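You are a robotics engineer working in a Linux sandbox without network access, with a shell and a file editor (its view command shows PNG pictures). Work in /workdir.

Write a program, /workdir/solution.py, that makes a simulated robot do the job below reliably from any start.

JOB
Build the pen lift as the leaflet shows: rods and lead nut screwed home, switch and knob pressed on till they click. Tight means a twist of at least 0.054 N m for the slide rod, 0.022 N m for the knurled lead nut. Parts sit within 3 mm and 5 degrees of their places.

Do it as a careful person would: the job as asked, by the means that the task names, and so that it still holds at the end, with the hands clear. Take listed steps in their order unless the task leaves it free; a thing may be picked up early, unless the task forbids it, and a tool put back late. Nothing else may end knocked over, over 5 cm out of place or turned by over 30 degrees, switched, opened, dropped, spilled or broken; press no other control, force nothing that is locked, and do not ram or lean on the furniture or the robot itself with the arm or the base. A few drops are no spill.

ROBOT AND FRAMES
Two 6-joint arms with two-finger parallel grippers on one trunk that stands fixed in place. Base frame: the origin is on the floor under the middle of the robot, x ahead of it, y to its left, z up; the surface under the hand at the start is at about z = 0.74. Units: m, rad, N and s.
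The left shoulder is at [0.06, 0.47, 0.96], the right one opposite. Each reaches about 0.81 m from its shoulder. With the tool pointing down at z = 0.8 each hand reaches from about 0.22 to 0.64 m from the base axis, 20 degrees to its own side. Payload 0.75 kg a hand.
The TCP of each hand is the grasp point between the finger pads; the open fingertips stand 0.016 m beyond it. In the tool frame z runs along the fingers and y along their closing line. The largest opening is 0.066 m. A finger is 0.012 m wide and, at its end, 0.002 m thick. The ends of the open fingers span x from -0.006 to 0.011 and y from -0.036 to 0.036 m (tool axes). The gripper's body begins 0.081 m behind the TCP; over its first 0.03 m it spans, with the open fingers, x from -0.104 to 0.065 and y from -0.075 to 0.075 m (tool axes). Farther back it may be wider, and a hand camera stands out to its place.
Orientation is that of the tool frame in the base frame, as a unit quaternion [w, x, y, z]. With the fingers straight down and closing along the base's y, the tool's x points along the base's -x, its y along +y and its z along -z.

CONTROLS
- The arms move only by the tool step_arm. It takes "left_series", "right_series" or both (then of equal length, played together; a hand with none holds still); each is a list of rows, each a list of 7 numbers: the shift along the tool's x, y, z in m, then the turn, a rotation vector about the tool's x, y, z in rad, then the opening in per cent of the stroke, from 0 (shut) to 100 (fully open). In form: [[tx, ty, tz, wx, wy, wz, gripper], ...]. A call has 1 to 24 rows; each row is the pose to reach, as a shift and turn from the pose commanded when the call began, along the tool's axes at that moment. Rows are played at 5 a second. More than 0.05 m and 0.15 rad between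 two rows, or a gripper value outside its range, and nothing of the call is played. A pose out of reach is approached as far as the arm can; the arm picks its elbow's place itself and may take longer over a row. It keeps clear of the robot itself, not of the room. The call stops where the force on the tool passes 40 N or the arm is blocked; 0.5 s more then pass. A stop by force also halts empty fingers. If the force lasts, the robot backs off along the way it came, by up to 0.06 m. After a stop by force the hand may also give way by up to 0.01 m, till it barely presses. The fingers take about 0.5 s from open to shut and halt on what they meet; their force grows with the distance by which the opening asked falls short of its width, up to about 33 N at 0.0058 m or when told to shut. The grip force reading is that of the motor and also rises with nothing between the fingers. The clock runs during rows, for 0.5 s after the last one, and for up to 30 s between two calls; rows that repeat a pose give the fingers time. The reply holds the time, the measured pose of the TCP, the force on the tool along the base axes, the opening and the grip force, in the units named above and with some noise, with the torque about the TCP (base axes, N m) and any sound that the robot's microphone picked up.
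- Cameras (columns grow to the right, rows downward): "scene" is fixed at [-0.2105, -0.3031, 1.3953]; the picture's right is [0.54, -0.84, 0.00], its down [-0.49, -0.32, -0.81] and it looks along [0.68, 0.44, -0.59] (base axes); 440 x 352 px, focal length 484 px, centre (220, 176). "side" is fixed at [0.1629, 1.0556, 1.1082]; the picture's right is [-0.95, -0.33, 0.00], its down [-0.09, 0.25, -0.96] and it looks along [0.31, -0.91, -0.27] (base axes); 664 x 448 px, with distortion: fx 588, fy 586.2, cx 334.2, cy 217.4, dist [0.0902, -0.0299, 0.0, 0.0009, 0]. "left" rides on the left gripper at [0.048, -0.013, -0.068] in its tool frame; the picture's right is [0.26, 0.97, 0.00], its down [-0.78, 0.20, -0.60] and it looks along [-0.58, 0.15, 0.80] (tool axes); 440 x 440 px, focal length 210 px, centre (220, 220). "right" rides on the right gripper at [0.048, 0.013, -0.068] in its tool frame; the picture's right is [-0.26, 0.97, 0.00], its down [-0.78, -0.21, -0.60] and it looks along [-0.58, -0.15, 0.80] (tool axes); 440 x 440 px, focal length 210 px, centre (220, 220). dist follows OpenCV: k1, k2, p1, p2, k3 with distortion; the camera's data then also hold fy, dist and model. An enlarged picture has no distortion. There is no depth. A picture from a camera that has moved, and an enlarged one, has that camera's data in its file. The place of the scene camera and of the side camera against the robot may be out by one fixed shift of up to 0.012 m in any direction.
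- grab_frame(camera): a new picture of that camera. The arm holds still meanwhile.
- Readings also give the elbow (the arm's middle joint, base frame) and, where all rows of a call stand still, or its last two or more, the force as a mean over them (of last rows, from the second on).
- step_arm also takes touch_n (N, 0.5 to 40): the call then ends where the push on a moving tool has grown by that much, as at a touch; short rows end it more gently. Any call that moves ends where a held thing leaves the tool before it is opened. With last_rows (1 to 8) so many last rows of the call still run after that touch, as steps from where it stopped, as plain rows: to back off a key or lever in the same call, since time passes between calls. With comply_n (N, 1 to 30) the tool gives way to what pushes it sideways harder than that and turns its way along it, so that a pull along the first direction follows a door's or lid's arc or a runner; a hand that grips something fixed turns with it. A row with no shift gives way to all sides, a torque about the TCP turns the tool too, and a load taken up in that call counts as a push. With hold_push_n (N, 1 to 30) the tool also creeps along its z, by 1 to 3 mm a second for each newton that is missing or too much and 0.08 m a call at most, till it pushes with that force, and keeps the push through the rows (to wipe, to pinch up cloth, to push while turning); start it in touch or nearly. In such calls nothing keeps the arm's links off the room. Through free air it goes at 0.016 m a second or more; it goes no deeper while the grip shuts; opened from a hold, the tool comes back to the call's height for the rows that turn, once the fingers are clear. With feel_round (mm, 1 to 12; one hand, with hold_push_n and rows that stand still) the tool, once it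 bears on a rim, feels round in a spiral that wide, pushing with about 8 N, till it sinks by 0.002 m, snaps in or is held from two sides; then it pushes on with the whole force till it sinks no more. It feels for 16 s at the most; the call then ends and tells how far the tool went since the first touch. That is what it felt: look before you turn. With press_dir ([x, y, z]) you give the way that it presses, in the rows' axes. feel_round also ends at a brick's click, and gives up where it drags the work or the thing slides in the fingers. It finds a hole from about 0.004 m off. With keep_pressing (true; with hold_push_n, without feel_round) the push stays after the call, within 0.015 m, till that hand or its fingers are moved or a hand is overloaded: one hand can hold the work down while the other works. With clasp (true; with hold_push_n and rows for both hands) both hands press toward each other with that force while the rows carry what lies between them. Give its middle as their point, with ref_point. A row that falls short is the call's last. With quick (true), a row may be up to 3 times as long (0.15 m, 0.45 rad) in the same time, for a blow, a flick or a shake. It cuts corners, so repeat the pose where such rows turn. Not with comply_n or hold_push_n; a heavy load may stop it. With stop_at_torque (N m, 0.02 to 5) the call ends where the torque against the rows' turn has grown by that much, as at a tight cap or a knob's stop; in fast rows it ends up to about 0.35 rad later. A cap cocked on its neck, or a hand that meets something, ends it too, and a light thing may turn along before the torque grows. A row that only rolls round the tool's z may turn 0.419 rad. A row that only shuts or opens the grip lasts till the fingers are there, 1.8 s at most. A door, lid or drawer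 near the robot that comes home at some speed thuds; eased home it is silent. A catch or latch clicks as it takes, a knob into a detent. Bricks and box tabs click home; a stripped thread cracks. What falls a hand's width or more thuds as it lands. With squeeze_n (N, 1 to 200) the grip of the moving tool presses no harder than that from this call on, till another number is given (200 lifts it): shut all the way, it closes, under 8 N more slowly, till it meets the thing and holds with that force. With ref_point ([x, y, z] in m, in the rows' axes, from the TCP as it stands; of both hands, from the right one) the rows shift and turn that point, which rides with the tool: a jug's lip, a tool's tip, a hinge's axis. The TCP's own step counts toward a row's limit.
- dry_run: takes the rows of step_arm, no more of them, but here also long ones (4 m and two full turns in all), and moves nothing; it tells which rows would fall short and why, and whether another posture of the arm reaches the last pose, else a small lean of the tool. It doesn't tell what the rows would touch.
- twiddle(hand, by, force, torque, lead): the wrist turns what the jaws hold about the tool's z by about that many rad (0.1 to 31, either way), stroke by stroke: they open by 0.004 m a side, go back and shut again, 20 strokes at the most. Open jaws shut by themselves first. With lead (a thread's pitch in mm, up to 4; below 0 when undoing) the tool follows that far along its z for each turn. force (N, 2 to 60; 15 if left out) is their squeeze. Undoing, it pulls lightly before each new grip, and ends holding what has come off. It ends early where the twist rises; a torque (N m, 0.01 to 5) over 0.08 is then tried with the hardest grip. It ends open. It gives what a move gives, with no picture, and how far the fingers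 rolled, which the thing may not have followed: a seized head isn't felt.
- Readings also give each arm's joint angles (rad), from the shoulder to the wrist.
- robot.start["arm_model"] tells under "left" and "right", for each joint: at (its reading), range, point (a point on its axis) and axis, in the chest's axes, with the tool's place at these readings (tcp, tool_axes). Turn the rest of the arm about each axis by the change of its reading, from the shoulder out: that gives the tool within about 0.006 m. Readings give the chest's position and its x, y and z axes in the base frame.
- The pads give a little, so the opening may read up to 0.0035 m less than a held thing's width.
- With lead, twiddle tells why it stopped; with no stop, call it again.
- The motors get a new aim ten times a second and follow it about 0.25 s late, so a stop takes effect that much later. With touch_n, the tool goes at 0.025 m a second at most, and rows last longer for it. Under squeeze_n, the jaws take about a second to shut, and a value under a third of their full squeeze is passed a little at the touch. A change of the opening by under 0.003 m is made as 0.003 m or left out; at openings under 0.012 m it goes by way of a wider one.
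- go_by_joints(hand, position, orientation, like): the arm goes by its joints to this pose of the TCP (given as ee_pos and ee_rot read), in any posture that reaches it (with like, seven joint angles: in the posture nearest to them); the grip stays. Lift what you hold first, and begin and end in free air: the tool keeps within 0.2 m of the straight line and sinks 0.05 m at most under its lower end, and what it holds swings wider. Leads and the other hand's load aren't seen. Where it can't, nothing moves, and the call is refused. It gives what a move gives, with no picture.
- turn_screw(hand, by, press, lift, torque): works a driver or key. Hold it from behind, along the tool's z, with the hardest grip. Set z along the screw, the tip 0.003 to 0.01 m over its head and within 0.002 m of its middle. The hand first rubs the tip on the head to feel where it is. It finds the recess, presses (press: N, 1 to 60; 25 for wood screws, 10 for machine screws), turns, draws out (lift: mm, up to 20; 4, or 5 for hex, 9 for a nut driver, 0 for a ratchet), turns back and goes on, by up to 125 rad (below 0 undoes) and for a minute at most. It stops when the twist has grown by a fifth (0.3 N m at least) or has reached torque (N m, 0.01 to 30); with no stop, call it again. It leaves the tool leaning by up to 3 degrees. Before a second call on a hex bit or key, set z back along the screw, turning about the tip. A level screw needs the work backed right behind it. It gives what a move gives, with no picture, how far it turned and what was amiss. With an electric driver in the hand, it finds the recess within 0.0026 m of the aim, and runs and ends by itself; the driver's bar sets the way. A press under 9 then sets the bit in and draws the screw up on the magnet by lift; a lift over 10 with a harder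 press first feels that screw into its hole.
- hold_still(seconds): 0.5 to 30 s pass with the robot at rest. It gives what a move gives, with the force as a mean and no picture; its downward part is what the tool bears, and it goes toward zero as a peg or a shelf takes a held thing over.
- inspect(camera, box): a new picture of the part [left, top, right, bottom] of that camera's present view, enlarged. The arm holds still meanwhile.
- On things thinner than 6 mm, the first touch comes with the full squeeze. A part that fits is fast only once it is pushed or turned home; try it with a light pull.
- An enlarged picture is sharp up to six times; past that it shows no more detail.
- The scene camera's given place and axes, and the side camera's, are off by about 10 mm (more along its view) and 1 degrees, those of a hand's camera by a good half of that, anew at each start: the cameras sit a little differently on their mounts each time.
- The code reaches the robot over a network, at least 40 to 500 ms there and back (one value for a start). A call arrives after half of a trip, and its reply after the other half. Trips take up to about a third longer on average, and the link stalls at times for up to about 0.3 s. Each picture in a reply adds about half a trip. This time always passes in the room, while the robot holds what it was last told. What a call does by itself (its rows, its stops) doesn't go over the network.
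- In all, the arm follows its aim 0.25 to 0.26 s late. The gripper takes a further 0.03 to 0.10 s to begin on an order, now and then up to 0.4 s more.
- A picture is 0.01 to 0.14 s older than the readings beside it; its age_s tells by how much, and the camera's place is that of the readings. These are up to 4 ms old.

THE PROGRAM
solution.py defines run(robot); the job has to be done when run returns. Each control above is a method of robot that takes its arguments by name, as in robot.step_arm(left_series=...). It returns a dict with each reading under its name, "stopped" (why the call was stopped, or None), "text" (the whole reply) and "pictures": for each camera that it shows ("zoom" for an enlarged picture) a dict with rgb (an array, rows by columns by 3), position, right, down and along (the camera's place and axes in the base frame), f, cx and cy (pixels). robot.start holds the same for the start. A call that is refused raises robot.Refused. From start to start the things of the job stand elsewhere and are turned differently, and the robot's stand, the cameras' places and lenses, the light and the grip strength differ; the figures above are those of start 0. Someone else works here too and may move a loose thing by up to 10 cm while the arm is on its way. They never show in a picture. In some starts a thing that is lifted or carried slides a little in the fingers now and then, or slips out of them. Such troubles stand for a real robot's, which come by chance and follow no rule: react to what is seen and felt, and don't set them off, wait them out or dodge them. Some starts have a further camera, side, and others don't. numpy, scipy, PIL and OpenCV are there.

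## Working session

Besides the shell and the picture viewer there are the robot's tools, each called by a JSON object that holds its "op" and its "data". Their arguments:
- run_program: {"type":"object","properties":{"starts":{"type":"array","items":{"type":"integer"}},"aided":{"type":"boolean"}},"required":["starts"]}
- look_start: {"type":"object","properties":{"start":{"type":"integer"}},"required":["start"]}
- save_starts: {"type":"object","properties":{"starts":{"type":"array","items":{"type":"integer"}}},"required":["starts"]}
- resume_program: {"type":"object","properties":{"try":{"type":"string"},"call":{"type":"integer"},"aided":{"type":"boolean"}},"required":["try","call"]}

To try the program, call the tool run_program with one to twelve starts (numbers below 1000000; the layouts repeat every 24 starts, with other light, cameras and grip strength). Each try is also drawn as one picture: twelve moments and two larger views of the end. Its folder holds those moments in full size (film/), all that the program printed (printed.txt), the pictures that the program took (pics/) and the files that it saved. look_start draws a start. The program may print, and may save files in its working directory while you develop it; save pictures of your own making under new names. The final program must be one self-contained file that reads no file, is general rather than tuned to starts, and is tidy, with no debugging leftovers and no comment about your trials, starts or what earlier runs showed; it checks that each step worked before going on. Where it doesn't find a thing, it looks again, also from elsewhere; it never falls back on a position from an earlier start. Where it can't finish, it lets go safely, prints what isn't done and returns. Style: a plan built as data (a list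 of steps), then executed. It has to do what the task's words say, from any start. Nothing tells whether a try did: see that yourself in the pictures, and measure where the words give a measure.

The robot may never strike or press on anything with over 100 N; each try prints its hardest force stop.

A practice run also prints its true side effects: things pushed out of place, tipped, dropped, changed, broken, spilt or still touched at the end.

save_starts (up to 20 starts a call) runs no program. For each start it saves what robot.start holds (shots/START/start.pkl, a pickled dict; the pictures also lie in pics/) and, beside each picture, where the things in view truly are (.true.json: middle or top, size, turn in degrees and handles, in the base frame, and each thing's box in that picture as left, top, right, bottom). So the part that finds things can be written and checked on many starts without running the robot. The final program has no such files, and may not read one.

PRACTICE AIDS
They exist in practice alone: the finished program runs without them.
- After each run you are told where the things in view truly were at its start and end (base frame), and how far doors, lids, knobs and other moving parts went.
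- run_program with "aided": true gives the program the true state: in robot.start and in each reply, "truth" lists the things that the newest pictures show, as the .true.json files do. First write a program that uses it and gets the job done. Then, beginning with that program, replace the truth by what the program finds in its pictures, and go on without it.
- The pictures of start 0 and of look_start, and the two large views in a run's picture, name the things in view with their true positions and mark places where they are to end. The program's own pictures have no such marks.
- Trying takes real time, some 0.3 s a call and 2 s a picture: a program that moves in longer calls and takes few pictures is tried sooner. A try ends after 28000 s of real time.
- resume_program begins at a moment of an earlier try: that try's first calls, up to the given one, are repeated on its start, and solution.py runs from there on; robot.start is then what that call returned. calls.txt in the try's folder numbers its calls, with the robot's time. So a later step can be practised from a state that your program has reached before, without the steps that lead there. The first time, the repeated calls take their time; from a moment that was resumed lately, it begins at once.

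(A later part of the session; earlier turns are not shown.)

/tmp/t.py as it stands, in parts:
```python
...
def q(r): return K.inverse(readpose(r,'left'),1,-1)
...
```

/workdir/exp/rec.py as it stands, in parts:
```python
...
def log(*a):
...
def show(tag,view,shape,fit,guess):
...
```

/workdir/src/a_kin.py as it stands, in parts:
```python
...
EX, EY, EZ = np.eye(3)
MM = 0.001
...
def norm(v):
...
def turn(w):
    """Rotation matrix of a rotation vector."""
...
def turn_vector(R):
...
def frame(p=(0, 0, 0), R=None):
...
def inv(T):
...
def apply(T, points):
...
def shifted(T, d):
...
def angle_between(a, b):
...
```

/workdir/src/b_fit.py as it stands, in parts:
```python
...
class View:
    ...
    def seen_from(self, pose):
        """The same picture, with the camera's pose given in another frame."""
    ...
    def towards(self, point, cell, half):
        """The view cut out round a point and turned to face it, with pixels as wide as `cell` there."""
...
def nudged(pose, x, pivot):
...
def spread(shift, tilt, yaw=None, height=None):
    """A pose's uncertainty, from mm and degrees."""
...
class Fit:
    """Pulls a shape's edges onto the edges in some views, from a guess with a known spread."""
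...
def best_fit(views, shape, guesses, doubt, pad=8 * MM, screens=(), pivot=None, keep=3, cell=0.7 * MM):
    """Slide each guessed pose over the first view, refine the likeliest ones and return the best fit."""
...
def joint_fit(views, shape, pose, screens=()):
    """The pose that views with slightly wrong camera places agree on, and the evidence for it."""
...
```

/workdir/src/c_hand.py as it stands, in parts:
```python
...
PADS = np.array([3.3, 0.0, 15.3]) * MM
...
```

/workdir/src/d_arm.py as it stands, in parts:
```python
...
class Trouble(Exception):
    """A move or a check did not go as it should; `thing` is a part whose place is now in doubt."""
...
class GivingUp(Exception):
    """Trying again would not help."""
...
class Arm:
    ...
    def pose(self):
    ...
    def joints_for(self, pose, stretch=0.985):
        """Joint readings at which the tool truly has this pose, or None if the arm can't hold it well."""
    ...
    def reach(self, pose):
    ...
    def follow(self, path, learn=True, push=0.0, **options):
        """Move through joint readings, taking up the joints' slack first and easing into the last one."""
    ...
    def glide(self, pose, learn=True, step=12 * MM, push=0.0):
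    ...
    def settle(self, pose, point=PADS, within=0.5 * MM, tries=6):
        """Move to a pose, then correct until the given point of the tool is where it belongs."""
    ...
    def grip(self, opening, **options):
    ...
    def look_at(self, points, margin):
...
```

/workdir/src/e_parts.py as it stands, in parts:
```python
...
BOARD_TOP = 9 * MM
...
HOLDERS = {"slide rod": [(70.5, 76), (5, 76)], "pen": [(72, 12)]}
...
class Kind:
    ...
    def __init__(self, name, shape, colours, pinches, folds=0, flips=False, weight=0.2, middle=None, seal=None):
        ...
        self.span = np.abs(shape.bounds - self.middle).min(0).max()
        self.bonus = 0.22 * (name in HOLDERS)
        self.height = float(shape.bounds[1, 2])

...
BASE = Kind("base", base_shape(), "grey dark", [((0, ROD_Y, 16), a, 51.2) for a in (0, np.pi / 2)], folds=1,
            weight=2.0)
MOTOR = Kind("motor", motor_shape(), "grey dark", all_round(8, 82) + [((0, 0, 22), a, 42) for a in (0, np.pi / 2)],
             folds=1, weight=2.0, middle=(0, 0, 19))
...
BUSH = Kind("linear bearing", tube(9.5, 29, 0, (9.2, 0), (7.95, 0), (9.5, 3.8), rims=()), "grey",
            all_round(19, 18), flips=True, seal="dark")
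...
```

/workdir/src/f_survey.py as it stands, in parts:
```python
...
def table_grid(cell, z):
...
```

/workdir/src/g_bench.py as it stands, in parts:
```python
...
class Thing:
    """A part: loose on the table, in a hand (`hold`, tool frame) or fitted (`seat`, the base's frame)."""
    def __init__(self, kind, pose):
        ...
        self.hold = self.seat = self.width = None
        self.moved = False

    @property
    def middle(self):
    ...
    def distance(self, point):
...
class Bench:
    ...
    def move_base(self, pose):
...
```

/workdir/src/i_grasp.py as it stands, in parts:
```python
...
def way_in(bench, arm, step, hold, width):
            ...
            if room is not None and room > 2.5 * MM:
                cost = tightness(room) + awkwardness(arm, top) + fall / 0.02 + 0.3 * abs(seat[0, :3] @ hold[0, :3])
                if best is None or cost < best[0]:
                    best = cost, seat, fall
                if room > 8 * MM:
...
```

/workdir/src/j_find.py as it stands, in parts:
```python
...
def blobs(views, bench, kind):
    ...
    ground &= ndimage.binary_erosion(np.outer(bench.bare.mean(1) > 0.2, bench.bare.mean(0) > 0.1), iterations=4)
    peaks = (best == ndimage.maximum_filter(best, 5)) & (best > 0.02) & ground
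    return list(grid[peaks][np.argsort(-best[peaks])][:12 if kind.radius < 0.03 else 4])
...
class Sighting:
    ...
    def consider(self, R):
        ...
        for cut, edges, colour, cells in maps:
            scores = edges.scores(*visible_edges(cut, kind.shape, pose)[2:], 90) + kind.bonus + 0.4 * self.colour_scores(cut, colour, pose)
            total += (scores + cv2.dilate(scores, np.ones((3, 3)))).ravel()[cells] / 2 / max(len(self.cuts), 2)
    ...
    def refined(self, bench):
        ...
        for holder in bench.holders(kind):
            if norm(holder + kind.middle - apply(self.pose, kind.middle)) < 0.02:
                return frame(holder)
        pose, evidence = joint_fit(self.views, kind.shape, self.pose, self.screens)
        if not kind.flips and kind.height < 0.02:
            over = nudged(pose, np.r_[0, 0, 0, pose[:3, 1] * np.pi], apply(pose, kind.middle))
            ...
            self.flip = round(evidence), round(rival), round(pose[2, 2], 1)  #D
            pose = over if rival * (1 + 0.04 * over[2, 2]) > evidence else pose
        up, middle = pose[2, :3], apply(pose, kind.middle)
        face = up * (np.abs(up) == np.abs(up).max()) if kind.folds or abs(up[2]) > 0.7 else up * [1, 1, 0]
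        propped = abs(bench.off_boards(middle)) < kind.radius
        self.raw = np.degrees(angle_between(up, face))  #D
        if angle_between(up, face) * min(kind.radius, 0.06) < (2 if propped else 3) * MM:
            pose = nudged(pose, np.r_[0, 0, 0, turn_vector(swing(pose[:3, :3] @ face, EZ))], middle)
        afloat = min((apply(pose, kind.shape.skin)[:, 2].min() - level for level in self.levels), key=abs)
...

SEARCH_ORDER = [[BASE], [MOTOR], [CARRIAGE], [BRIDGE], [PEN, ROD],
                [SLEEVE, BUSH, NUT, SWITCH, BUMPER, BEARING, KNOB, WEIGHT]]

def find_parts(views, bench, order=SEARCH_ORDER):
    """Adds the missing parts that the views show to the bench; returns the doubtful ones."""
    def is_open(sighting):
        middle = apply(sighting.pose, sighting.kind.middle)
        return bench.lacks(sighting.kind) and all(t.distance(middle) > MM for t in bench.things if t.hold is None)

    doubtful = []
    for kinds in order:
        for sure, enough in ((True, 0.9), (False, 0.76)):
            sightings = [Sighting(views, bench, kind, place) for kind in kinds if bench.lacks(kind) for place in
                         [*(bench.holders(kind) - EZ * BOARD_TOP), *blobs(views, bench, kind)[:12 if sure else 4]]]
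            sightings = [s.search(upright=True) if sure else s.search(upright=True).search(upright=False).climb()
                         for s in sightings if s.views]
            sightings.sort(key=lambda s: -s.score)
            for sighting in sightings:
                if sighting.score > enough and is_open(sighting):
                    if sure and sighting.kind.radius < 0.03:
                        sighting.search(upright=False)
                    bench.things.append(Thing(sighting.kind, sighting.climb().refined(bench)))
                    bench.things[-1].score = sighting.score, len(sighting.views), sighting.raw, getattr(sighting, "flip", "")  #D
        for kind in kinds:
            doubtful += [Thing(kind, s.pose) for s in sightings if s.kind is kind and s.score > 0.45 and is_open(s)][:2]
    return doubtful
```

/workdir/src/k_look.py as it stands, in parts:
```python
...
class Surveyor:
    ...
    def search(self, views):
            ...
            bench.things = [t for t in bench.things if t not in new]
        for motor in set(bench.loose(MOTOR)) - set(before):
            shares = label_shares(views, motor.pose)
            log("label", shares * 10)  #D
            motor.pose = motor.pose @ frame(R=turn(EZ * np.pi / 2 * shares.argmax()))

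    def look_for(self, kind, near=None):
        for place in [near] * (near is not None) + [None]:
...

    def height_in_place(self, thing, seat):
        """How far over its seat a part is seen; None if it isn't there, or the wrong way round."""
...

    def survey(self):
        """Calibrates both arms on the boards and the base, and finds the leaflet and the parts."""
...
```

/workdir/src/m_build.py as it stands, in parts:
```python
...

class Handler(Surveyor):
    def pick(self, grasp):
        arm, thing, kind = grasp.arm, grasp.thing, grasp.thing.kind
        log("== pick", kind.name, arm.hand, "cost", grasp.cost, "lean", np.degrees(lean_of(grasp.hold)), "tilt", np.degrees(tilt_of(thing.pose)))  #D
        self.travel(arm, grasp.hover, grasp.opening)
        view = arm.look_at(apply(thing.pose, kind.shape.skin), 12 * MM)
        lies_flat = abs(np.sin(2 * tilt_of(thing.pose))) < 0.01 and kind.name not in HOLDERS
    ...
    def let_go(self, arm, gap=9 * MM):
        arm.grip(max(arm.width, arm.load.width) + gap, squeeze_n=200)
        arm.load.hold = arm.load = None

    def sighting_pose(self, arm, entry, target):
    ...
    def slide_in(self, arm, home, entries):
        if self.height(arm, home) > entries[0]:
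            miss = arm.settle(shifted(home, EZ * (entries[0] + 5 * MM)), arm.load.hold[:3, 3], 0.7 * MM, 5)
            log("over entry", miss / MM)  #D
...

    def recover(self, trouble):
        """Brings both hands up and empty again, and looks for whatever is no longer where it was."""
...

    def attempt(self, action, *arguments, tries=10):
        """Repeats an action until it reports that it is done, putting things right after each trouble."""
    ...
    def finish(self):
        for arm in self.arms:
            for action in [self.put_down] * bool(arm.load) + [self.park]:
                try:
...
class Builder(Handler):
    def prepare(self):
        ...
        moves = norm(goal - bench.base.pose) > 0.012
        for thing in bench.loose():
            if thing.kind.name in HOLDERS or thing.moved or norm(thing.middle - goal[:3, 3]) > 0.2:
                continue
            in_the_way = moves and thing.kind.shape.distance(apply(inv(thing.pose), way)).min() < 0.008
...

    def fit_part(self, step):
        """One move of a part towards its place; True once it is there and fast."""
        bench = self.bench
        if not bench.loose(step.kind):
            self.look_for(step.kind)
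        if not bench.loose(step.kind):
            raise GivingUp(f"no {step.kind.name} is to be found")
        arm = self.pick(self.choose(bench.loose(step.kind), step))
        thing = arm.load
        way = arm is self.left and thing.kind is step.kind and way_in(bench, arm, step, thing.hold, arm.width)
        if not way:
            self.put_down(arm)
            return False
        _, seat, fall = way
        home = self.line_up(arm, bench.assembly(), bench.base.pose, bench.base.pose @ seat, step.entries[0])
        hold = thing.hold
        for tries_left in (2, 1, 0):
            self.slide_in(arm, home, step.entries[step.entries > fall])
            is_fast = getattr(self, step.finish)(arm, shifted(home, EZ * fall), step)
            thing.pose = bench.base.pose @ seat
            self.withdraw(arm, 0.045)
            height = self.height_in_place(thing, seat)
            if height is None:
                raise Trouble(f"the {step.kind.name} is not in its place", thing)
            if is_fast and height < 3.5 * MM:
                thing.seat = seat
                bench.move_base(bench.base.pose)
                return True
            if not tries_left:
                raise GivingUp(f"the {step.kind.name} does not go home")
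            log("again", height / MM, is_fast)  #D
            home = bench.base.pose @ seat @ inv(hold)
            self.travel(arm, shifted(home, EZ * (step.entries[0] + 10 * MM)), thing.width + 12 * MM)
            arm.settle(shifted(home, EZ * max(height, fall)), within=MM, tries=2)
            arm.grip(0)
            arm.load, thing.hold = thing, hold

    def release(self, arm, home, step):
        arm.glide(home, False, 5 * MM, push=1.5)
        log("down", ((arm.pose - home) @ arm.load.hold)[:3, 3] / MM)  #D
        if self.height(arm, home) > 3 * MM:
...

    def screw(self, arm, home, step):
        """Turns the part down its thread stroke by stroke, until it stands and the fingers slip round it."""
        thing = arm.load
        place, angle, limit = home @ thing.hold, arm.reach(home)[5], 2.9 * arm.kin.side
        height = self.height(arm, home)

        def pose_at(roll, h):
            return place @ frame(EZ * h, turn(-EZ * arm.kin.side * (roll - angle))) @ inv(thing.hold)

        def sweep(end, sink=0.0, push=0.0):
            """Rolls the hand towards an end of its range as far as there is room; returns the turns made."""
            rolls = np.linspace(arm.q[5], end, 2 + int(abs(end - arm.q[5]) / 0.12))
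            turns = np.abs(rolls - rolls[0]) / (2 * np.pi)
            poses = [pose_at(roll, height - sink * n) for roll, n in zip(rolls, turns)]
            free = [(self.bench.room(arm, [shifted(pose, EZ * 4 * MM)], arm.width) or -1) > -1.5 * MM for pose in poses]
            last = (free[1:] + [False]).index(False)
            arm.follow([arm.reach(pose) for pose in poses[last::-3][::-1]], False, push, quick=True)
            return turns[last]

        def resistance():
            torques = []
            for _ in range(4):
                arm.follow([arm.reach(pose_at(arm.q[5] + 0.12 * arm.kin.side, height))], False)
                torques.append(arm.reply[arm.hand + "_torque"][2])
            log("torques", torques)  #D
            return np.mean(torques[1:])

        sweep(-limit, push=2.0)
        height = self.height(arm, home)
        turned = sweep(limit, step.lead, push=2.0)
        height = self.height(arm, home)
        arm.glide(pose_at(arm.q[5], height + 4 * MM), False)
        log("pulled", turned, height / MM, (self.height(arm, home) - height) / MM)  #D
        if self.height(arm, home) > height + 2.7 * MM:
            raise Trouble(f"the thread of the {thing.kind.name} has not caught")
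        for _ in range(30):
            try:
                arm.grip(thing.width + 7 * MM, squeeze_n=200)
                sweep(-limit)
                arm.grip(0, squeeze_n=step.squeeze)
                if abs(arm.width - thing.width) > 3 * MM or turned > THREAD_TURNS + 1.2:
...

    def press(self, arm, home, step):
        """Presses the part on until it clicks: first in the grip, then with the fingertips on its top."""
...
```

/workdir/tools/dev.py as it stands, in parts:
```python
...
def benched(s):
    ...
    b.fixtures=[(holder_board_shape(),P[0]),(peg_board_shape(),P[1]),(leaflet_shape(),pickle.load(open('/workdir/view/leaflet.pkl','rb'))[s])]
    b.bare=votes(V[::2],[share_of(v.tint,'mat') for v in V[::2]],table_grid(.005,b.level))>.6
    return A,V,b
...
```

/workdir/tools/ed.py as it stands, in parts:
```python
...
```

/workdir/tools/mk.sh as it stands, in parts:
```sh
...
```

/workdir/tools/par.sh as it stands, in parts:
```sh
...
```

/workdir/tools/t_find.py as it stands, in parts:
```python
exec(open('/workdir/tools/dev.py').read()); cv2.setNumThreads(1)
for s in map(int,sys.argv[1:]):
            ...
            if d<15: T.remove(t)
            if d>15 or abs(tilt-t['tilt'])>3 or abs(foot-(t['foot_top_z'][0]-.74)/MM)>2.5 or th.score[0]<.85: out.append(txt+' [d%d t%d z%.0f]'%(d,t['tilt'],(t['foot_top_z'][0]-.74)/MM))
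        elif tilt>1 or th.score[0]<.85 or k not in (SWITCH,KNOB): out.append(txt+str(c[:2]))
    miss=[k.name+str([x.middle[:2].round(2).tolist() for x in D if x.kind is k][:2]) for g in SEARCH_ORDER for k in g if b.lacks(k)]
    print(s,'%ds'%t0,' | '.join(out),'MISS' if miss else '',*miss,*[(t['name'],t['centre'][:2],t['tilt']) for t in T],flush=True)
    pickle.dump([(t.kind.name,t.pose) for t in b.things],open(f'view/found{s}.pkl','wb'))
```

```bash
cd /workdir; cat > /tmp/p.py <<'E'
import sys; sys.path.insert(0,'/workdir/tools')
from ed import sub
sub('j_find.py','sighting.raw, getattr','getattr(sighting, "raw", 0), getattr')
sub('g_bench.py','        self.moved = False\n','        self.moved, self.turns, self.is_fast = False, 0.0, False\n')
sub('i_grasp.py','''                cost = tightness(room) + awkwardness(arm, top) + fall / 0.02 + 0.3 * abs(seat[0, :3] @ hold[0, :3])
''','''                cost = tightness(room) + awkwardness(arm, top) + fall / 0.02 + 0.3 * abs(seat[0, :3] @ hold[0, :3])
                cost += max(arm.kin.side * arm.joints_for(top)[5] + 2.2, 0) / 2 if step.lead else 0
''')
sub('k_look.py',('        for motor in set(bench.loose(MOTOR)) - set(before):','    def look_for'),
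'''        for motor in set(bench.loose(MOTOR)) - set(before):
            turn_to_label(motor, views)

''',
('    def height_in_place','    def survey'),
'''    def height_in_place(self, thing, seat, highest):
        """How far over its seat a part is seen, and the view that shows it; None if it isn't there."""
        kind, best = thing.kind, None
        for whole in self.front_views(apply(seat, kind.middle)):
            place, screens = whole.pose @ seat, [(self.bench.assembly(), whole.pose)]
            for top in (15 * MM, highest + 6 * MM):
                skin = apply(place, kind.shape.skin)
                view = self.left.look_at(np.vstack([skin, skin + EZ * top]), 10 * MM)
                fits = [Fit([view], kind.shape, shifted(place, EZ * z), spread(0.4, 0.5, 2, 3), reach=1.2 * MM, screens=screens)
                        for z in np.arange(0, top, 3 * MM)]
                fit = max(fits, key=lambda f: f.support - min(4 * abs(f.pose[2, 3] - place[2, 3]), 0.06))
                show("placed " + kind.name, view, kind.shape, fit, place)  #D
                if fit.support > (best[0] if best else 0.33):
                    best = fit.support, (fit.pose - place)[2, 3], view.seen_from(thing.pose @ inv(fit.pose) @ view.pose)
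                if fit.support > 0.45:
                    return best[1:]
        return best and best[1:]

''')
sub('j_find.py','SEARCH_ORDER = [[BASE]','''def turn_to_label(motor, views):
    """Turns the motor's pose so that the label is on its front; True if it was."""
    shares = label_shares(views, motor.pose)
    log("label", shares * 10)  #D
    motor.pose = motor.pose @ frame(R=turn(EZ * np.pi / 2 * shares.argmax()))
    return shares.argmax() == 0


SEARCH_ORDER = [[BASE]''')
sub('m_build.py',
'''class Handler(Surveyor):
''','''class Handler(Surveyor):
    def __init__(self, robot):
        super().__init__(robot)
        self.fitting = None

''',
('    def recover(self','    def attempt'),
'''    def empty_hand(self, arm):
        """Sets down what a hand holds and lifts the hand clear; returns a part that has fallen out of it."""
        bench, thing = self.bench, arm.load
        if thing and arm.width > thing.width - 3 * MM and thing is not bench.base and not thing.turns:
            if bench.base.distance(apply(arm.pose, PADS) * [1, 1, 0] + EZ * bench.level) < 0.01:
                self.withdraw(arm, bench.level + 0.18 - (arm.pose @ thing.hold)[2, 3])
            self.fitting = None
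            return self.put_down(arm)
        if thing and thing is not bench.base and not self.fitting:
            thing.pose = arm.pose @ thing.hold
        if arm.opening == 0:
            self.let_go(arm)
        if arm.pose[2, 3] < bench.level + 0.2:
            self.withdraw(arm, 0.06)
        return None if self.fitting else thing

    def recover(self, trouble):
        """Brings both hands up and empty again, and looks for whatever is no longer where it was."""
        bench = self.bench
        lost = {trouble.thing, *[self.empty_hand(arm) for arm in self.arms]} - {None, bench.base}
        bench.things = [t for t in bench.things if t not in lost]
        for thing in lost:
            self.look_for(thing.kind, np.r_[thing.middle[:2], bench.level])
        if not lost:
            self.find_base()

''',
'''        arm.grip(max(arm.width, arm.load.width) + gap, squeeze_n=200)
        arm.load.hold = arm.load = None
''','''        arm.grip(max(arm.width, arm.load.width if arm.load else 0) + gap, squeeze_n=200)
        if arm.load:
            arm.load.hold = arm.load = None
''',
'[self.put_down] * bool(arm.load) + [self.park]','(self.empty_hand, self.park)',
('    def fit_part','    def release'),
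'''    def fit_part(self, step):
        """One move of a part towards its place; True once it is there and fast."""
        bench = self.bench
        if self.fitting:
            return self.check_fit(step, *self.fitting)
        if not bench.loose(step.kind):
            self.look_for(step.kind)
        if not bench.loose(step.kind):
            raise GivingUp(f"no {step.kind.name} is to be found")
        grasp = self.choose(bench.loose(step.kind), step)
        arm, thing = self.pick(grasp), grasp.thing
        way = arm is self.left and thing.kind is step.kind and way_in(bench, arm, step, thing.hold, arm.width)
        if way:
            _, seat, fall = way
            home = self.line_up(arm, bench.assembly(), bench.base.pose, bench.base.pose @ seat, step.entries[0])
            self.fitting = thing, seat, fall, grasp.hold
            self.drive_home(arm, home, step, fall)
        else:
            self.put_down(arm)
        return False

    def drive_home(self, arm, home, step, fall):
        thing = arm.load
        thing.is_fast = step.finish == "release"
        self.slide_in(arm, home, step.entries[step.entries > fall + bool(thing.turns)])
        thing.is_fast = getattr(self, step.finish)(arm, shifted(home, EZ * fall), step)
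        self.withdraw(arm, 0.045)

    def check_fit(self, step, thing, seat, fall, hold):
        """Looks whether the part is home; takes hold of it again if it isn't."""
        arm, bench = self.left, self.bench
        thing.pose = bench.base.pose @ seat
        seen = self.height_in_place(thing, seat, step.entries[0])
        if seen is None:
            self.fitting = None
            raise Trouble(f"the {step.kind.name} is not in its place", thing)
        height, view = seen
        if thing.kind is MOTOR and label_shares([tint(view)], thing.pose)[0] < 0.3:
            if not turn_to_label(thing, [view] + self.close_ups([thing])):
                self.fitting = None
                return False
        if thing.is_fast and height < (2 if step.finish == "release" else 1.5) * MM:
            thing.seat, self.fitting = seat, None
            bench.move_base(bench.base.pose)
            return True
        log("again", height / MM, thing.is_fast)  #D
        thing.pose = shifted(bench.base.pose @ seat, EZ * height)
        home = bench.base.pose @ seat @ inv(hold)
        self.travel(arm, shifted(home, EZ * (max(step.entries[0], height + 0.03) + 0.01)), thing.width + 12 * MM)
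        arm.settle(shifted(home, EZ * max(height, fall)), within=MM, tries=2)
        arm.grip(0)
        if abs(arm.width - thing.width) > 2.5 * MM:
            raise Trouble(f"the {step.kind.name} is not between the fingers")
        arm.load, thing.hold = thing, inv(arm.pose) @ thing.pose
        if thing.turns:
            thing.turns = float(np.clip(THREAD_TURNS - (height - 0.5 * MM) / step.lead, 0, thing.turns))
        self.drive_home(arm, shifted(arm.pose, -EZ * height), step, fall)
        return False

''',
('    def screw(','    def press('),
'''    def screw(self, arm, home, step):
        """Turns the part down its thread, the last of the way in short strokes, till the fingers slip round it."""
        thing, side = arm.load, arm.kin.side
        place, angle, height = home @ thing.hold, arm.reach(home)[5], self.height(arm, home)
        short, twists = 7 * MM / thing.width, []

        def pose_at(roll, h):
            return place @ frame(EZ * h, turn(-EZ * side * (roll - angle))) @ inv(thing.hold)

        def rolls_within(by):
            """The wrist's angles over a turn by this much, as far as its range and the room allow."""
            end = np.clip(arm.q[5] + side * by, -2.9, 2.9)
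            rolls = np.linspace(arm.q[5], end, 2 + int(abs(end - arm.q[5]) / 0.12))
            rooms = [self.bench.room(arm, [pose_at(roll, height + 4 * MM)], arm.width) for roll in rolls[1:]]
            return rolls[:1 + [room is None or room < -1.5 * MM for room in rooms + [None]].index(True)]

        def sweep(by, sink=0.0, push=0.0):
            rolls = rolls_within(by)
            turns = np.abs(rolls - rolls[0]) / (2 * np.pi)
            poses = [pose_at(roll, height - sink * n) for roll, n in zip(rolls, turns)]
            arm.follow([arm.reach(pose) for pose in poses[::-3][::-1]], False, push, quick=True)
            return turns[-1]

        if not thing.turns:
            thing.turns = 0.01
            thing.turns += sweep(6, step.lead, push=2.0)
            height = self.height(arm, home)
            arm.glide(pose_at(arm.q[5], height + 4 * MM), False)
            log("pulled", thing.turns, height / MM, (self.height(arm, home) - height) / MM)  #D
            if self.height(arm, home) > height + 2.7 * MM:
                thing.turns = 0.0
                raise Trouble(f"the thread of the {thing.kind.name} has not caught")
        for _ in range(50):
            twist = arm.reply[arm.hand + "_torque"][2]
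            arm.grip(thing.width + 7 * MM, squeeze_n=200)
            twists.append(twist * (thing.turns > THREAD_TURNS - 0.5))
            log("turned", thing.turns, ((arm.pose @ thing.hold)[:3, 3] - place[:3, 3]) / MM, twist, arm.reply["left_torque"][2])  #D
            is_tight = thing.turns > THREAD_TURNS + 0.4 and np.mean(twists[-5:]) > 0.075
            if is_tight or thing.turns > THREAD_TURNS + 1.2:
                break
            stroke = max(2 * np.pi * (THREAD_TURNS - 0.2 - thing.turns), short)
            if np.ptp(rolls_within(stroke)) < min(stroke, 2) - 0.05:
                sweep(-6)
                at = shifted(place, EZ * max(THREAD_TURNS - thing.turns, 0) * step.lead)
                place = shifted(place, self.drift_of(arm, thing.kind, at))
                arm.settle(pose_at(arm.q[5], height), within=0.8 * MM, tries=1)
            arm.grip(0, squeeze_n=step.squeeze)
            if abs(arm.width - thing.width) > 3 * MM:
                raise Trouble(f"the {thing.kind.name} is not between the fingers")
            sink = step.lead * (thing.turns < THREAD_TURNS)
            turns = sweep(stroke, sink)
            thing.turns, height = thing.turns + turns, height - turns * sink
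        self.let_go(arm, 0)
        return thing.turns > THREAD_TURNS

    def drift_of(self, arm, kind, pose):
        """How far to the side of a pose on the pen lift a part is seen."""
        view = arm.look_at(apply(pose, kind.shape.skin), 7 * MM)
        screens = [(self.bench.assembly(), self.bench.base.pose)]
        fit = best_fit([view], kind.shape, [pose], spread(2, 0.3, 0.1, 0.5), 5 * MM, screens,
                       apply(inv(pose) @ arm.pose, PADS), cell=0.5 * MM)
        show("drift " + kind.name, view, kind.shape, fit, pose)  #D
        return (fit.pivot - apply(arm.pose, PADS)) * [1, 1, 0] * (fit.support > 0.4)

''',
'''        if self.height(arm, home) > entries[0]:
            miss''','''        if len(entries) and self.height(arm, home) > entries[0]:
            miss''',
'tries=10):','tries=14):')
E
python3 /tmp/p.py; tools/mk.sh e15; /usr/bin/time -v python3 tools/t_find.py 3 2>&1 | grep -v "^\s" ; tools/par.sh t_find 0 5 12 18
```

```text
bash: line 384: /usr/bin/time: No such file or directory
Traceback (most recent call last):
  File "/workdir/tools/t_find.py", line 3, in <module>
    A,V,b=benched(s); T=truth(s); t0=time.time(); D=find_parts(V,b); out=[]; t0=time.time()-t0
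          ~~~~~~~^^^
  File "<string>", line 74, in benched
AttributeError: 'View' object has no attribute 'tint'
Traceback (most recent call last):
  File "/workdir/tools/t_find.py", line 3, in <module>
    A,V,b=benched(s); T=truth(s); t0=time.time(); D=find_parts(V,b); out=[]; t0=time.time()-t0
          ~~~~~~~^^^
  File "<string>", line 74, in benched
AttributeError: 'View' object has no attribute 'tint'
```

```bash
cd /workdir; sed -i "s/share_of(v.tint,'mat')/patches(v,'mat')/" tools/dev.py; sed -i "s/print(s,'%ds'%t0,/print(s,'%ds %dMB'%(t0,resource.getrusage(0).ru_maxrss\/1e3),/" tools/t_find.py; tools/par.sh t_find 0 3 5 12 18 22
```

```text
Traceback (most recent call last):
  File "/workdir/tools/t_find.py", line 3, in <module>
    A,V,b=benched(s); T=truth(s); t0=time.time(); D=find_parts(V,b); out=[]; t0=time.time()-t0
                                                    ~~~~~~~~~~^^^^^
  File "/workdir/src/j_find.py", line 267, in find_parts
    sightings = [s.search(upright=True) if sure else s.search(upright=True).search(upright=False).climb()
                 ~~~~~~~~^^^^^^^^^^^^^^
  File "/workdir/src/j_find.py", line 192, in search
    self.consider(R)
    ~~~~~~~~~~~~~^^^
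  File "/workdir/src/j_find.py", line 186, in consider
    total += (scores + cv2.dilate(scores, np.ones((3, 3)))).ravel()[cells] / 2 / max(len(self.cuts), 2)
                                                                                         ^^^^^^^^^
AttributeError: 'Sighting' object has no attribute 'cuts'
Traceback (most recent call last):
  File "/workdir/tools/t_find.py", line 3, in <module>
    A,V,b=benched(s); T=truth(s); t0=time.time(); D=find_parts(V,b); out=[]; t0=time.time()-t0
                                                    ~~~~~~~~~~^^^^^
  File "/workdir/src/j_find.py", line 267, in find_parts
    sightings = [s.search(upright=True) if sure else s.search(upright=True).search(upright=False).climb()
                 ~~~~~~~~^^^^^^^^^^^^^^
  File "/workdir/src/j_find.py", line 192, in search
    self.consider(R)
    ~~~~~~~~~~~~~^^^
  File "/workdir/src/j_find.py", line 186, in consider
    total += (scores + cv2.dilate(scores, np.ones((3, 3)))).ravel()[cells] / 2 / max(len(self.cuts), 2)
                                                                                         ^^^^^^^^^
AttributeError: 'Sighting' object has no attribute 'cuts'
```

```bash
cd /workdir; sed -i 's/max(len(self.cuts), 2)/max(len(maps), 2)/' src/j_find.py; tools/par.sh t_find 0 3 5 12 18 22
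```

```text
0 31s 176MB  MISS motor[[0.67, 0.55], [0.43, 0.46]] ('lead screw motor', [0.67, 0.546], 0)
3 32s 225MB slide rod 0.96/2 r10  t10 z3 [d387 t0 z9] | red bearing 1.14/3 r2  t0 z9 [d3 t0 z14] | linear bearing 0.94/4 r17  t17 z-0 [d3 t0 z0] MISS linear bearing[] ('linear bearing', [0.302, 0.085], 0) ('slide rod', [0.529, 0.401], 0)
5 35s 226MB bridge 1.23/3 r1 (513, 403, np.float64(1.0)) t0 z19 [d4 t2 z16] | linear bearing 0.96/4 r15  t15 z-0 [d7 t0 z0] MISS bumper[[0.36, 0.49]] ('rubber bumper', [0.462, -0.109], 0)
12 33s 184MB slide rod 1.03/2 r0  t0 z9 [d58 t0 z9] | linear bearing 0.97/3 r4  t0 z14 [d4 t0 z9] | lead nut 0.92/4 r36 (320, 212, np.float64(0.8)) t36 z-0 [d4 t35 z-3] | linear bearing 0.89/2 r2  t90 z-0 [d8 t90 z-4]  ('slide rod', [0.476, 0.505], 0)
18 30s 230MB bumper 1.03/4 r39  t39 z-0 [d4 t36 z-2] | switch 0.84/3 r35 (208, 169, np.float64(0.8)) t35 z0[ 0.5  -0.19] MISS linear bearing[[0.69, 0.39]] ('linear bearing', [0.572, -0.166], 0)
22 30s 234MB  
```

```bash
cd /workdir; cat > /tmp/p.py <<'E'
import sys; sys.path.insert(0,'/workdir/tools')
from ed import sub
sub('j_find.py',('def find_parts(',None),'''def find_parts(views, bench, order=SEARCH_ORDER):
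    """Adds the missing parts that the views show to the bench; returns the doubtful ones."""
    def is_open(kind, pose):
        middle = apply(pose, kind.middle)
        return bench.lacks(kind) and all(t.distance(middle) > MM for t in bench.things if t.hold is None)

    def sightings_of(kind, upright):
        in_holder = upright and kind.name in HOLDERS
        for place in bench.holders(kind) - EZ * BOARD_TOP if in_holder else blobs(views, bench, kind)[:12 if upright else 4]:
            sighting = Sighting(views, bench, kind, place)
            if sighting.views and (upright or kind.name not in HOLDERS):
                sighting.search(upright=True)
            if sighting.views:
                yield sighting if upright else sighting.search(upright=False).climb()

    doubtful = []
    for kinds in order:
        for upright, enough in ((True, 0.9), (False, 0.76)):
            sightings = [s for kind in kinds if bench.lacks(kind) for s in sightings_of(kind, upright)]
            sightings.sort(key=lambda s: -s.score)
            for sighting in sightings:
                kind = sighting.kind
                if sighting.score > enough - 0.35 * (upright and kind.name in HOLDERS) and is_open(kind, sighting.pose):
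                    if upright and kind.radius < 0.03:
                        sighting.search(upright=False)
                    bench.things.append(Thing(kind, sighting.refined(bench)))
                    bench.things[-1].score = sighting.score, len(sighting.views), getattr(sighting, "raw", 0), getattr(sighting, "flip", "")  #D
        for kind in kinds:
            doubtful += [Thing(kind, frame(place)) for place in bench.holders(kind) if is_open(kind, frame(place))]
            doubtful += [Thing(kind, s.pose) for s in sightings if s.kind is kind and s.score > 0.45 and is_open(kind, s.pose)][:2]
    return doubtful
''','''            if norm(holder + kind.middle - apply(self.pose, kind.middle)) < 0.02:
                return frame(holder)
        pose, evidence = joint_fit(self.views, kind.shape, self.pose, self.screens)
''','''            if norm((holder - self.place)[:2]) < MM:
                return frame(holder)
        pose, evidence = joint_fit(self.views, kind.shape, self.climb().pose, self.screens)
''',' + kind.bonus','')
sub('e_parts.py','        self.bonus = 0.22 * (name in HOLDERS)\n','')
E
python3 /tmp/p.py; sed -i 's/or th.score\[0\]<.85: out/or th.score[0]<(.65 if k.name in HOLDERS else .85): out/' tools/t_find.py; tools/par.sh t_find
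```

```text
0 27s 178MB  MISS motor[[0.67, 0.55], [0.43, 0.46]] ('lead screw motor', [0.67, 0.546], 0)
1 25s 226MB slide rod 0.59/3 r0  t0 z9 [d0 t0 z9] | red bearing 1.01/4 r1  t0 z9 [d2 t0 z14] 
2 28s 228MB slide rod 0.56/2 r0  t0 z9 [d1 t0 z9] | linear bearing 0.99/2 r11  t11 z-0 [d2 t0 z0] MISS linear bearing[[0.7, -0.22], [0.76, 0.29]] ('linear bearing', [0.698, -0.215], 0)
3 24s 228MB slide rod 0.61/3 r0  t0 z9 [d4 t0 z9] | red bearing 1.14/3 r2  t0 z9 [d3 t0 z14] | linear bearing 0.94/4 r17  t17 z-0 [d3 t0 z0] 
4 23s 228MB motor 1.00/3 r0  t0 z0 [d15 t0 z0] | knob 1.06/3 r35 (344, 243, np.float64(0.8)) t35 z-0[ 0.54 -0.14]  ('lead screw motor', [0.465, 0.615], 0)
5 32s 235MB bridge 1.23/3 r1 (513, 403, np.float64(1.0)) t0 z19 [d4 t2 z16] | linear bearing 0.96/4 r15  t15 z-0 [d7 t0 z0] MISS bumper[[0.36, 0.49]] ('rubber bumper', [0.462, -0.109], 0)
6 26s 235MB motor 0.97/4 r0  t0 z4 [d0 t0 z0] | bridge 1.12/4 r2 (579, 436, np.float64(1.0)) t0 z19 [d0 t3 z16] | slide rod 0.62/2 r0  t0 z9 [d1 t0 z9] | linear bearing 0.93/4 r8  t8 z-0 [d3 t0 z0] | bumper 0.93/3 r5  t90 z9 [d6 t0 z9] 
7 24s 235MB red bearing 1.12/3 r3  t0 z9 [d3 t0 z14] | linear bearing 0.98/3 r10  t10 z9 [d2 t0 z9] 
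8 22s 235MB motor 0.93/2 r4  t4 z0 [d10 t0 z0] 
9 27s 235MB  
10 29s 235MB weight 1.05/3 r40  t40 z-0 [d2 t39 z-3] | linear bearing 0.83/3 r4  t90 z-0 [d4 t90 z-2] 
11 31s 235MB motor 0.90/2 r3  t3 z0 [d1 t0 z0] | red bearing 1.03/4 r6  t0 z9 [d0 t0 z14] 
12 28s 184MB slide rod 0.62/2 r0  t0 z9 [d8 t0 z9] | linear bearing 0.97/3 r4  t0 z14 [d4 t0 z9] | lead nut 0.92/4 r36 (320, 212, np.float64(0.8)) t36 z-0 [d4 t35 z-3] | linear bearing 0.89/2 r2  t90 z-0 [d8 t90 z-4] 
13 28s 230MB slide rod 0.61/3 r0  t0 z9 [d6 t0 z9] 
14 27s 238MB bridge 1.21/2 r7 (321, 246, np.float64(1.0)) t7 z9 [d0 t4 z9] MISS linear bearing[[0.64, 0.28]] ('linear bearing', [0.569, -0.284], 0)
15 24s 238MB slide rod 0.60/4 r0  t0 z9 [d2 t0 z9] 
16 23s 238MB red bearing 1.03/4 r7  t0 z9 [d1 t0 z14] 
17 26s 238MB bridge 1.23/4 r9 (671, 536, np.float64(1.0)) t9 z9 [d0 t5 z9] 
18 31s 239MB bumper 1.03/4 r39  t39 z-0 [d4 t36 z-2] | switch 0.84/3 r35 (208, 169, np.float64(0.8)) t35 z0[ 0.5  -0.19] MISS linear bearing[[0.69, 0.39]] ('linear bearing', [0.572, -0.166], 0)
19 25s 239MB  
20 24s 239MB  
21 28s 242MB slide rod 0.62/4 r0  t0 z9 [d2 t0 z9] MISS linear bearing[] ('linear bearing', [0.7, -0.273], 0)
22 29s 242MB  
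23 24s 242MB lead nut 1.05/2 r17 (133, 164, np.float64(-1.0)) t17 z-0 [d1 t0 z0] | knob 1.06/3 r35 (157, 148, np.float64(0.8)) t35 z-0[0.57 0.05] 
```

```bash
cd /workdir; cat > /tmp/t.py <<'E'
exec(open('/workdir/tools/dev.py').read())
ims=[];lab=[]
for s,p in ((14,(.569,-.284)),(18,(.572,-.166)),(21,(.7,-.273)),(2,(.698,-.215))):
    A,V,b=benched(s); found(s,b); P=np.r_[p,b.level]; B=blobs(V,b,BUSH); g=table_grid(b.CELL,0); m=np.linalg.norm(g[...,:2]-p,axis=2)<.02
    print(s,'best',BEST[m].max(),[ (i,round(norm(x-P),3)) for i,x in enumerate(B) if norm(x-P)<.03],len(B), 'top',np.sort(BEST[(BEST==ndimage.maximum_filter(BEST,5))])[::-1][:8])
    S=Sighting(V,b,BUSH,P).search(True); print('  score',S.score,len(S.views))
    vs=best_views(V,P+EZ*.015,.012,[],5)
    for v in vs: ims.append(cv2.resize(v.towards(P+EZ*.015,.0004,90).rgb[:,:,::-1],(220,220))); lab.append(str(s))
    ims+=[np.zeros((220,220,3),np.uint8)]*(5-len(vs)); lab+=['']*(5-len(vs))
mont(ims,'view/m.png',5,1,lab)
E
python3 /tmp/t.py
```

```text
14 best 0.20511054 [(4, 0.001)] 12 top [0.47 0.41 0.38 0.37 0.36 0.33 0.32 0.32]
  score 0.7888550448417664 3
18 best 0.31720084 [(4, 0.005)] 12 top [0.48 0.45 0.45 0.41 0.39 0.36 0.35 0.35]
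  score 0.8256791669130326 3
21 best 0.12692486 [(4, 0.003)] 12 top [0.53 0.51 0.4  0.38 0.32 0.3  0.28 0.24]
  score 0.8210327017307282 2
2 best 0.2594731 [(0, 0.003)] 12 top [0.53 0.46 0.44 0.41 0.41 0.37 0.36 0.35]
  score 0.7219570565223694 3
```

View /workdir/view/m.png

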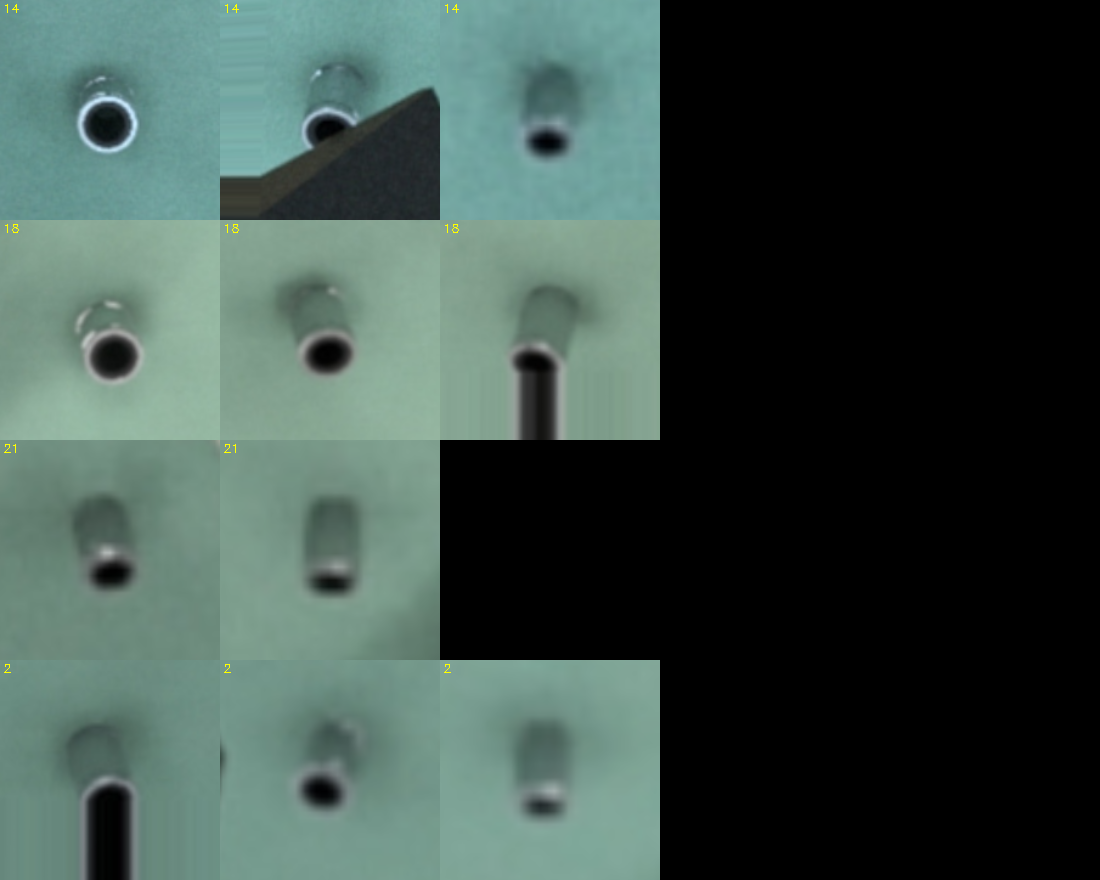

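```bash
cd /workdir; cat > /tmp/p.py <<'E'
import sys; sys.path.insert(0,'/workdir/tools')
from ed import sub
sub('j_find.py',('    def sightings_of(kind, upright):','    doubtful = []'),'''    def sightings_of(kind, upright):
        in_holder = upright and kind.name in HOLDERS
        places = bench.holders(kind) - EZ * BOARD_TOP if in_holder else blobs(views, bench, kind)
        found = [s.search(upright or kind.name not in HOLDERS)
                 for s in (Sighting(views, bench, kind, place) for place in places) if s.views]
        likely = found[:3] + sorted(found[3:], key=lambda s: -s.score)[:3]
        return found if upright else [s.search(upright=False).climb() for s in likely]

''',
('        propped = abs(','            pose = nudged(pose, np.r_[0, 0, 0, turn_vector(swing'),
'''        propped = bench.gaps(np.r_[middle, 0][None], far=0.1, table=False)[0] < kind.radius
        self.raw = np.degrees(angle_between(up, face))  #D
        if not propped or angle_between(up, face) < (0.33 if kind.radius < 0.03 else 0.04):
''','0.04 * over[2, 2]','0.15 * over[2, 2]')
E
python3 /tmp/p.py; tools/par.sh t_find 14 18 21 2 12 10; tools/mk.sh e15
```

```text
14 27s 183MB bridge 1.21/2 r7 (321, 246, np.float64(1.0)) t7 z9 [d0 t4 z9] MISS linear bearing[[0.64, 0.28]] ('linear bearing', [0.569, -0.284], 0)
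18 33s 234MB bumper 1.03/4 r39  t39 z-0 [d4 t36 z-2] | switch 0.84/3 r35 (208, 169, np.float64(0.8)) t35 z0[ 0.5  -0.19] | linear bearing 0.82/3 r2  t0 z0 [d4 t0 z0] 
21 30s 234MB slide rod 0.62/4 r0  t0 z9 [d2 t0 z9] | linear bearing 0.84/2 r9  t0 z0 [d3 t0 z0] 
2 29s 177MB slide rod 0.56/2 r0  t0 z9 [d1 t0 z9] MISS linear bearing[[0.7, -0.22], [0.8, 0.28]] ('linear bearing', [0.698, -0.215], 0)
12 29s 233MB slide rod 0.62/2 r0  t0 z9 [d8 t0 z9] | linear bearing 0.97/3 r4  t0 z14 [d4 t0 z9] | lead nut 0.92/4 r36 (320, 212, np.float64(0.8)) t36 z-0 [d4 t35 z-3] | linear bearing 0.89/2 r2  t90 z-0 [d8 t90 z-4] 
10 33s 233MB weight 1.05/3 r40  t40 z-0 [d2 t39 z-3] | linear bearing 0.83/3 r4  t90 z-0 [d4 t90 z-2] 
```

```bash
cd /workdir; cat > /tmp/t.py <<'E'
exec(open('/workdir/tools/dev.py').read())
A,V,b=benched(14); found(14,b)
for t in b.things: print(t.kind.name,t.middle)
for p in blobs(V,b,BUSH):
    S=Sighting(V,b,BUSH,p); print(p,len(S.views),S.views and S.search(True).score)
E
python3 /tmp/t.py
```

```text
base [0.42 0.07 0.75]
motor [0.49 0.46 0.76]
carriage [0.35 0.33 0.76]
bridge [ 0.32 -0.22  0.76]
pen [0.42 0.24 0.8 ]
slide rod [0.48 0.24 0.81]
slide rod [0.48 0.31 0.81]
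bumper [ 0.41 -0.15  0.75]
bumper [ 0.48 -0.24  0.75]
knob [ 0.36 -0.12  0.76]
stop sleeve [0.41 0.33 0.77]
switch [0.54 0.02 0.75]
stop sleeve [0.48 0.34 0.77]
lead nut [ 0.45 -0.33  0.75]
red bearing [ 0.41 -0.21  0.76]
weight [ 0.43 -0.05  0.75]
linear bearing [ 0.53 -0.04  0.75]
[ 0.2  -0.51  0.74] 1 0.08833226680755615
[ 0.36 -0.12  0.74] 3 0.6289310741424561
[0.64 0.3  0.74] 3 0.23732371229678392
[0.81 0.73 0.74] 2 0.21365958705544472
[ 0.57 -0.28  0.74] 3 0.7911125856637955
[0.36 0.7  0.74] 2 0.1201073943823576
[0.48 0.34 0.74] 2 1.026196836233139
[0.42 0.33 0.74] 2 0.9934562432765961
[0.26 0.7  0.74] 2 0.08478151142597198
[0.21 0.39 0.74] 4 0.16025559857487678
[0.21 0.41 0.74] 2 0.23800750195980072
[0.22 0.45 0.74] 2 0.09543688103556633
```

```bash
cd /workdir; cat > /tmp/p.py <<'E'
import sys; sys.path.insert(0,'/workdir/tools')
from ed import sub
sub('j_find.py','''    peaks = (best ==''','''    for thing in bench.loose():
        ground &= np.linalg.norm((grid - thing.middle)[..., :2], axis=2) > 0.011
    peaks = (best ==''')
E
python3 /tmp/p.py; tools/par.sh t_find 14 2; tools/mk.sh e15
```

```text
14 28s 181MB bridge 1.21/2 r7 (321, 246, np.float64(1.0)) t7 z9 [d0 t4 z9] | linear bearing 0.81/3 r0  t0 z0 [d1 t0 z0] 
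2 32s 178MB slide rod 0.56/2 r0  t0 z9 [d1 t0 z9] MISS linear bearing[[0.7, -0.22], [0.76, 0.29]] ('linear bearing', [0.698, -0.215], 0)
```

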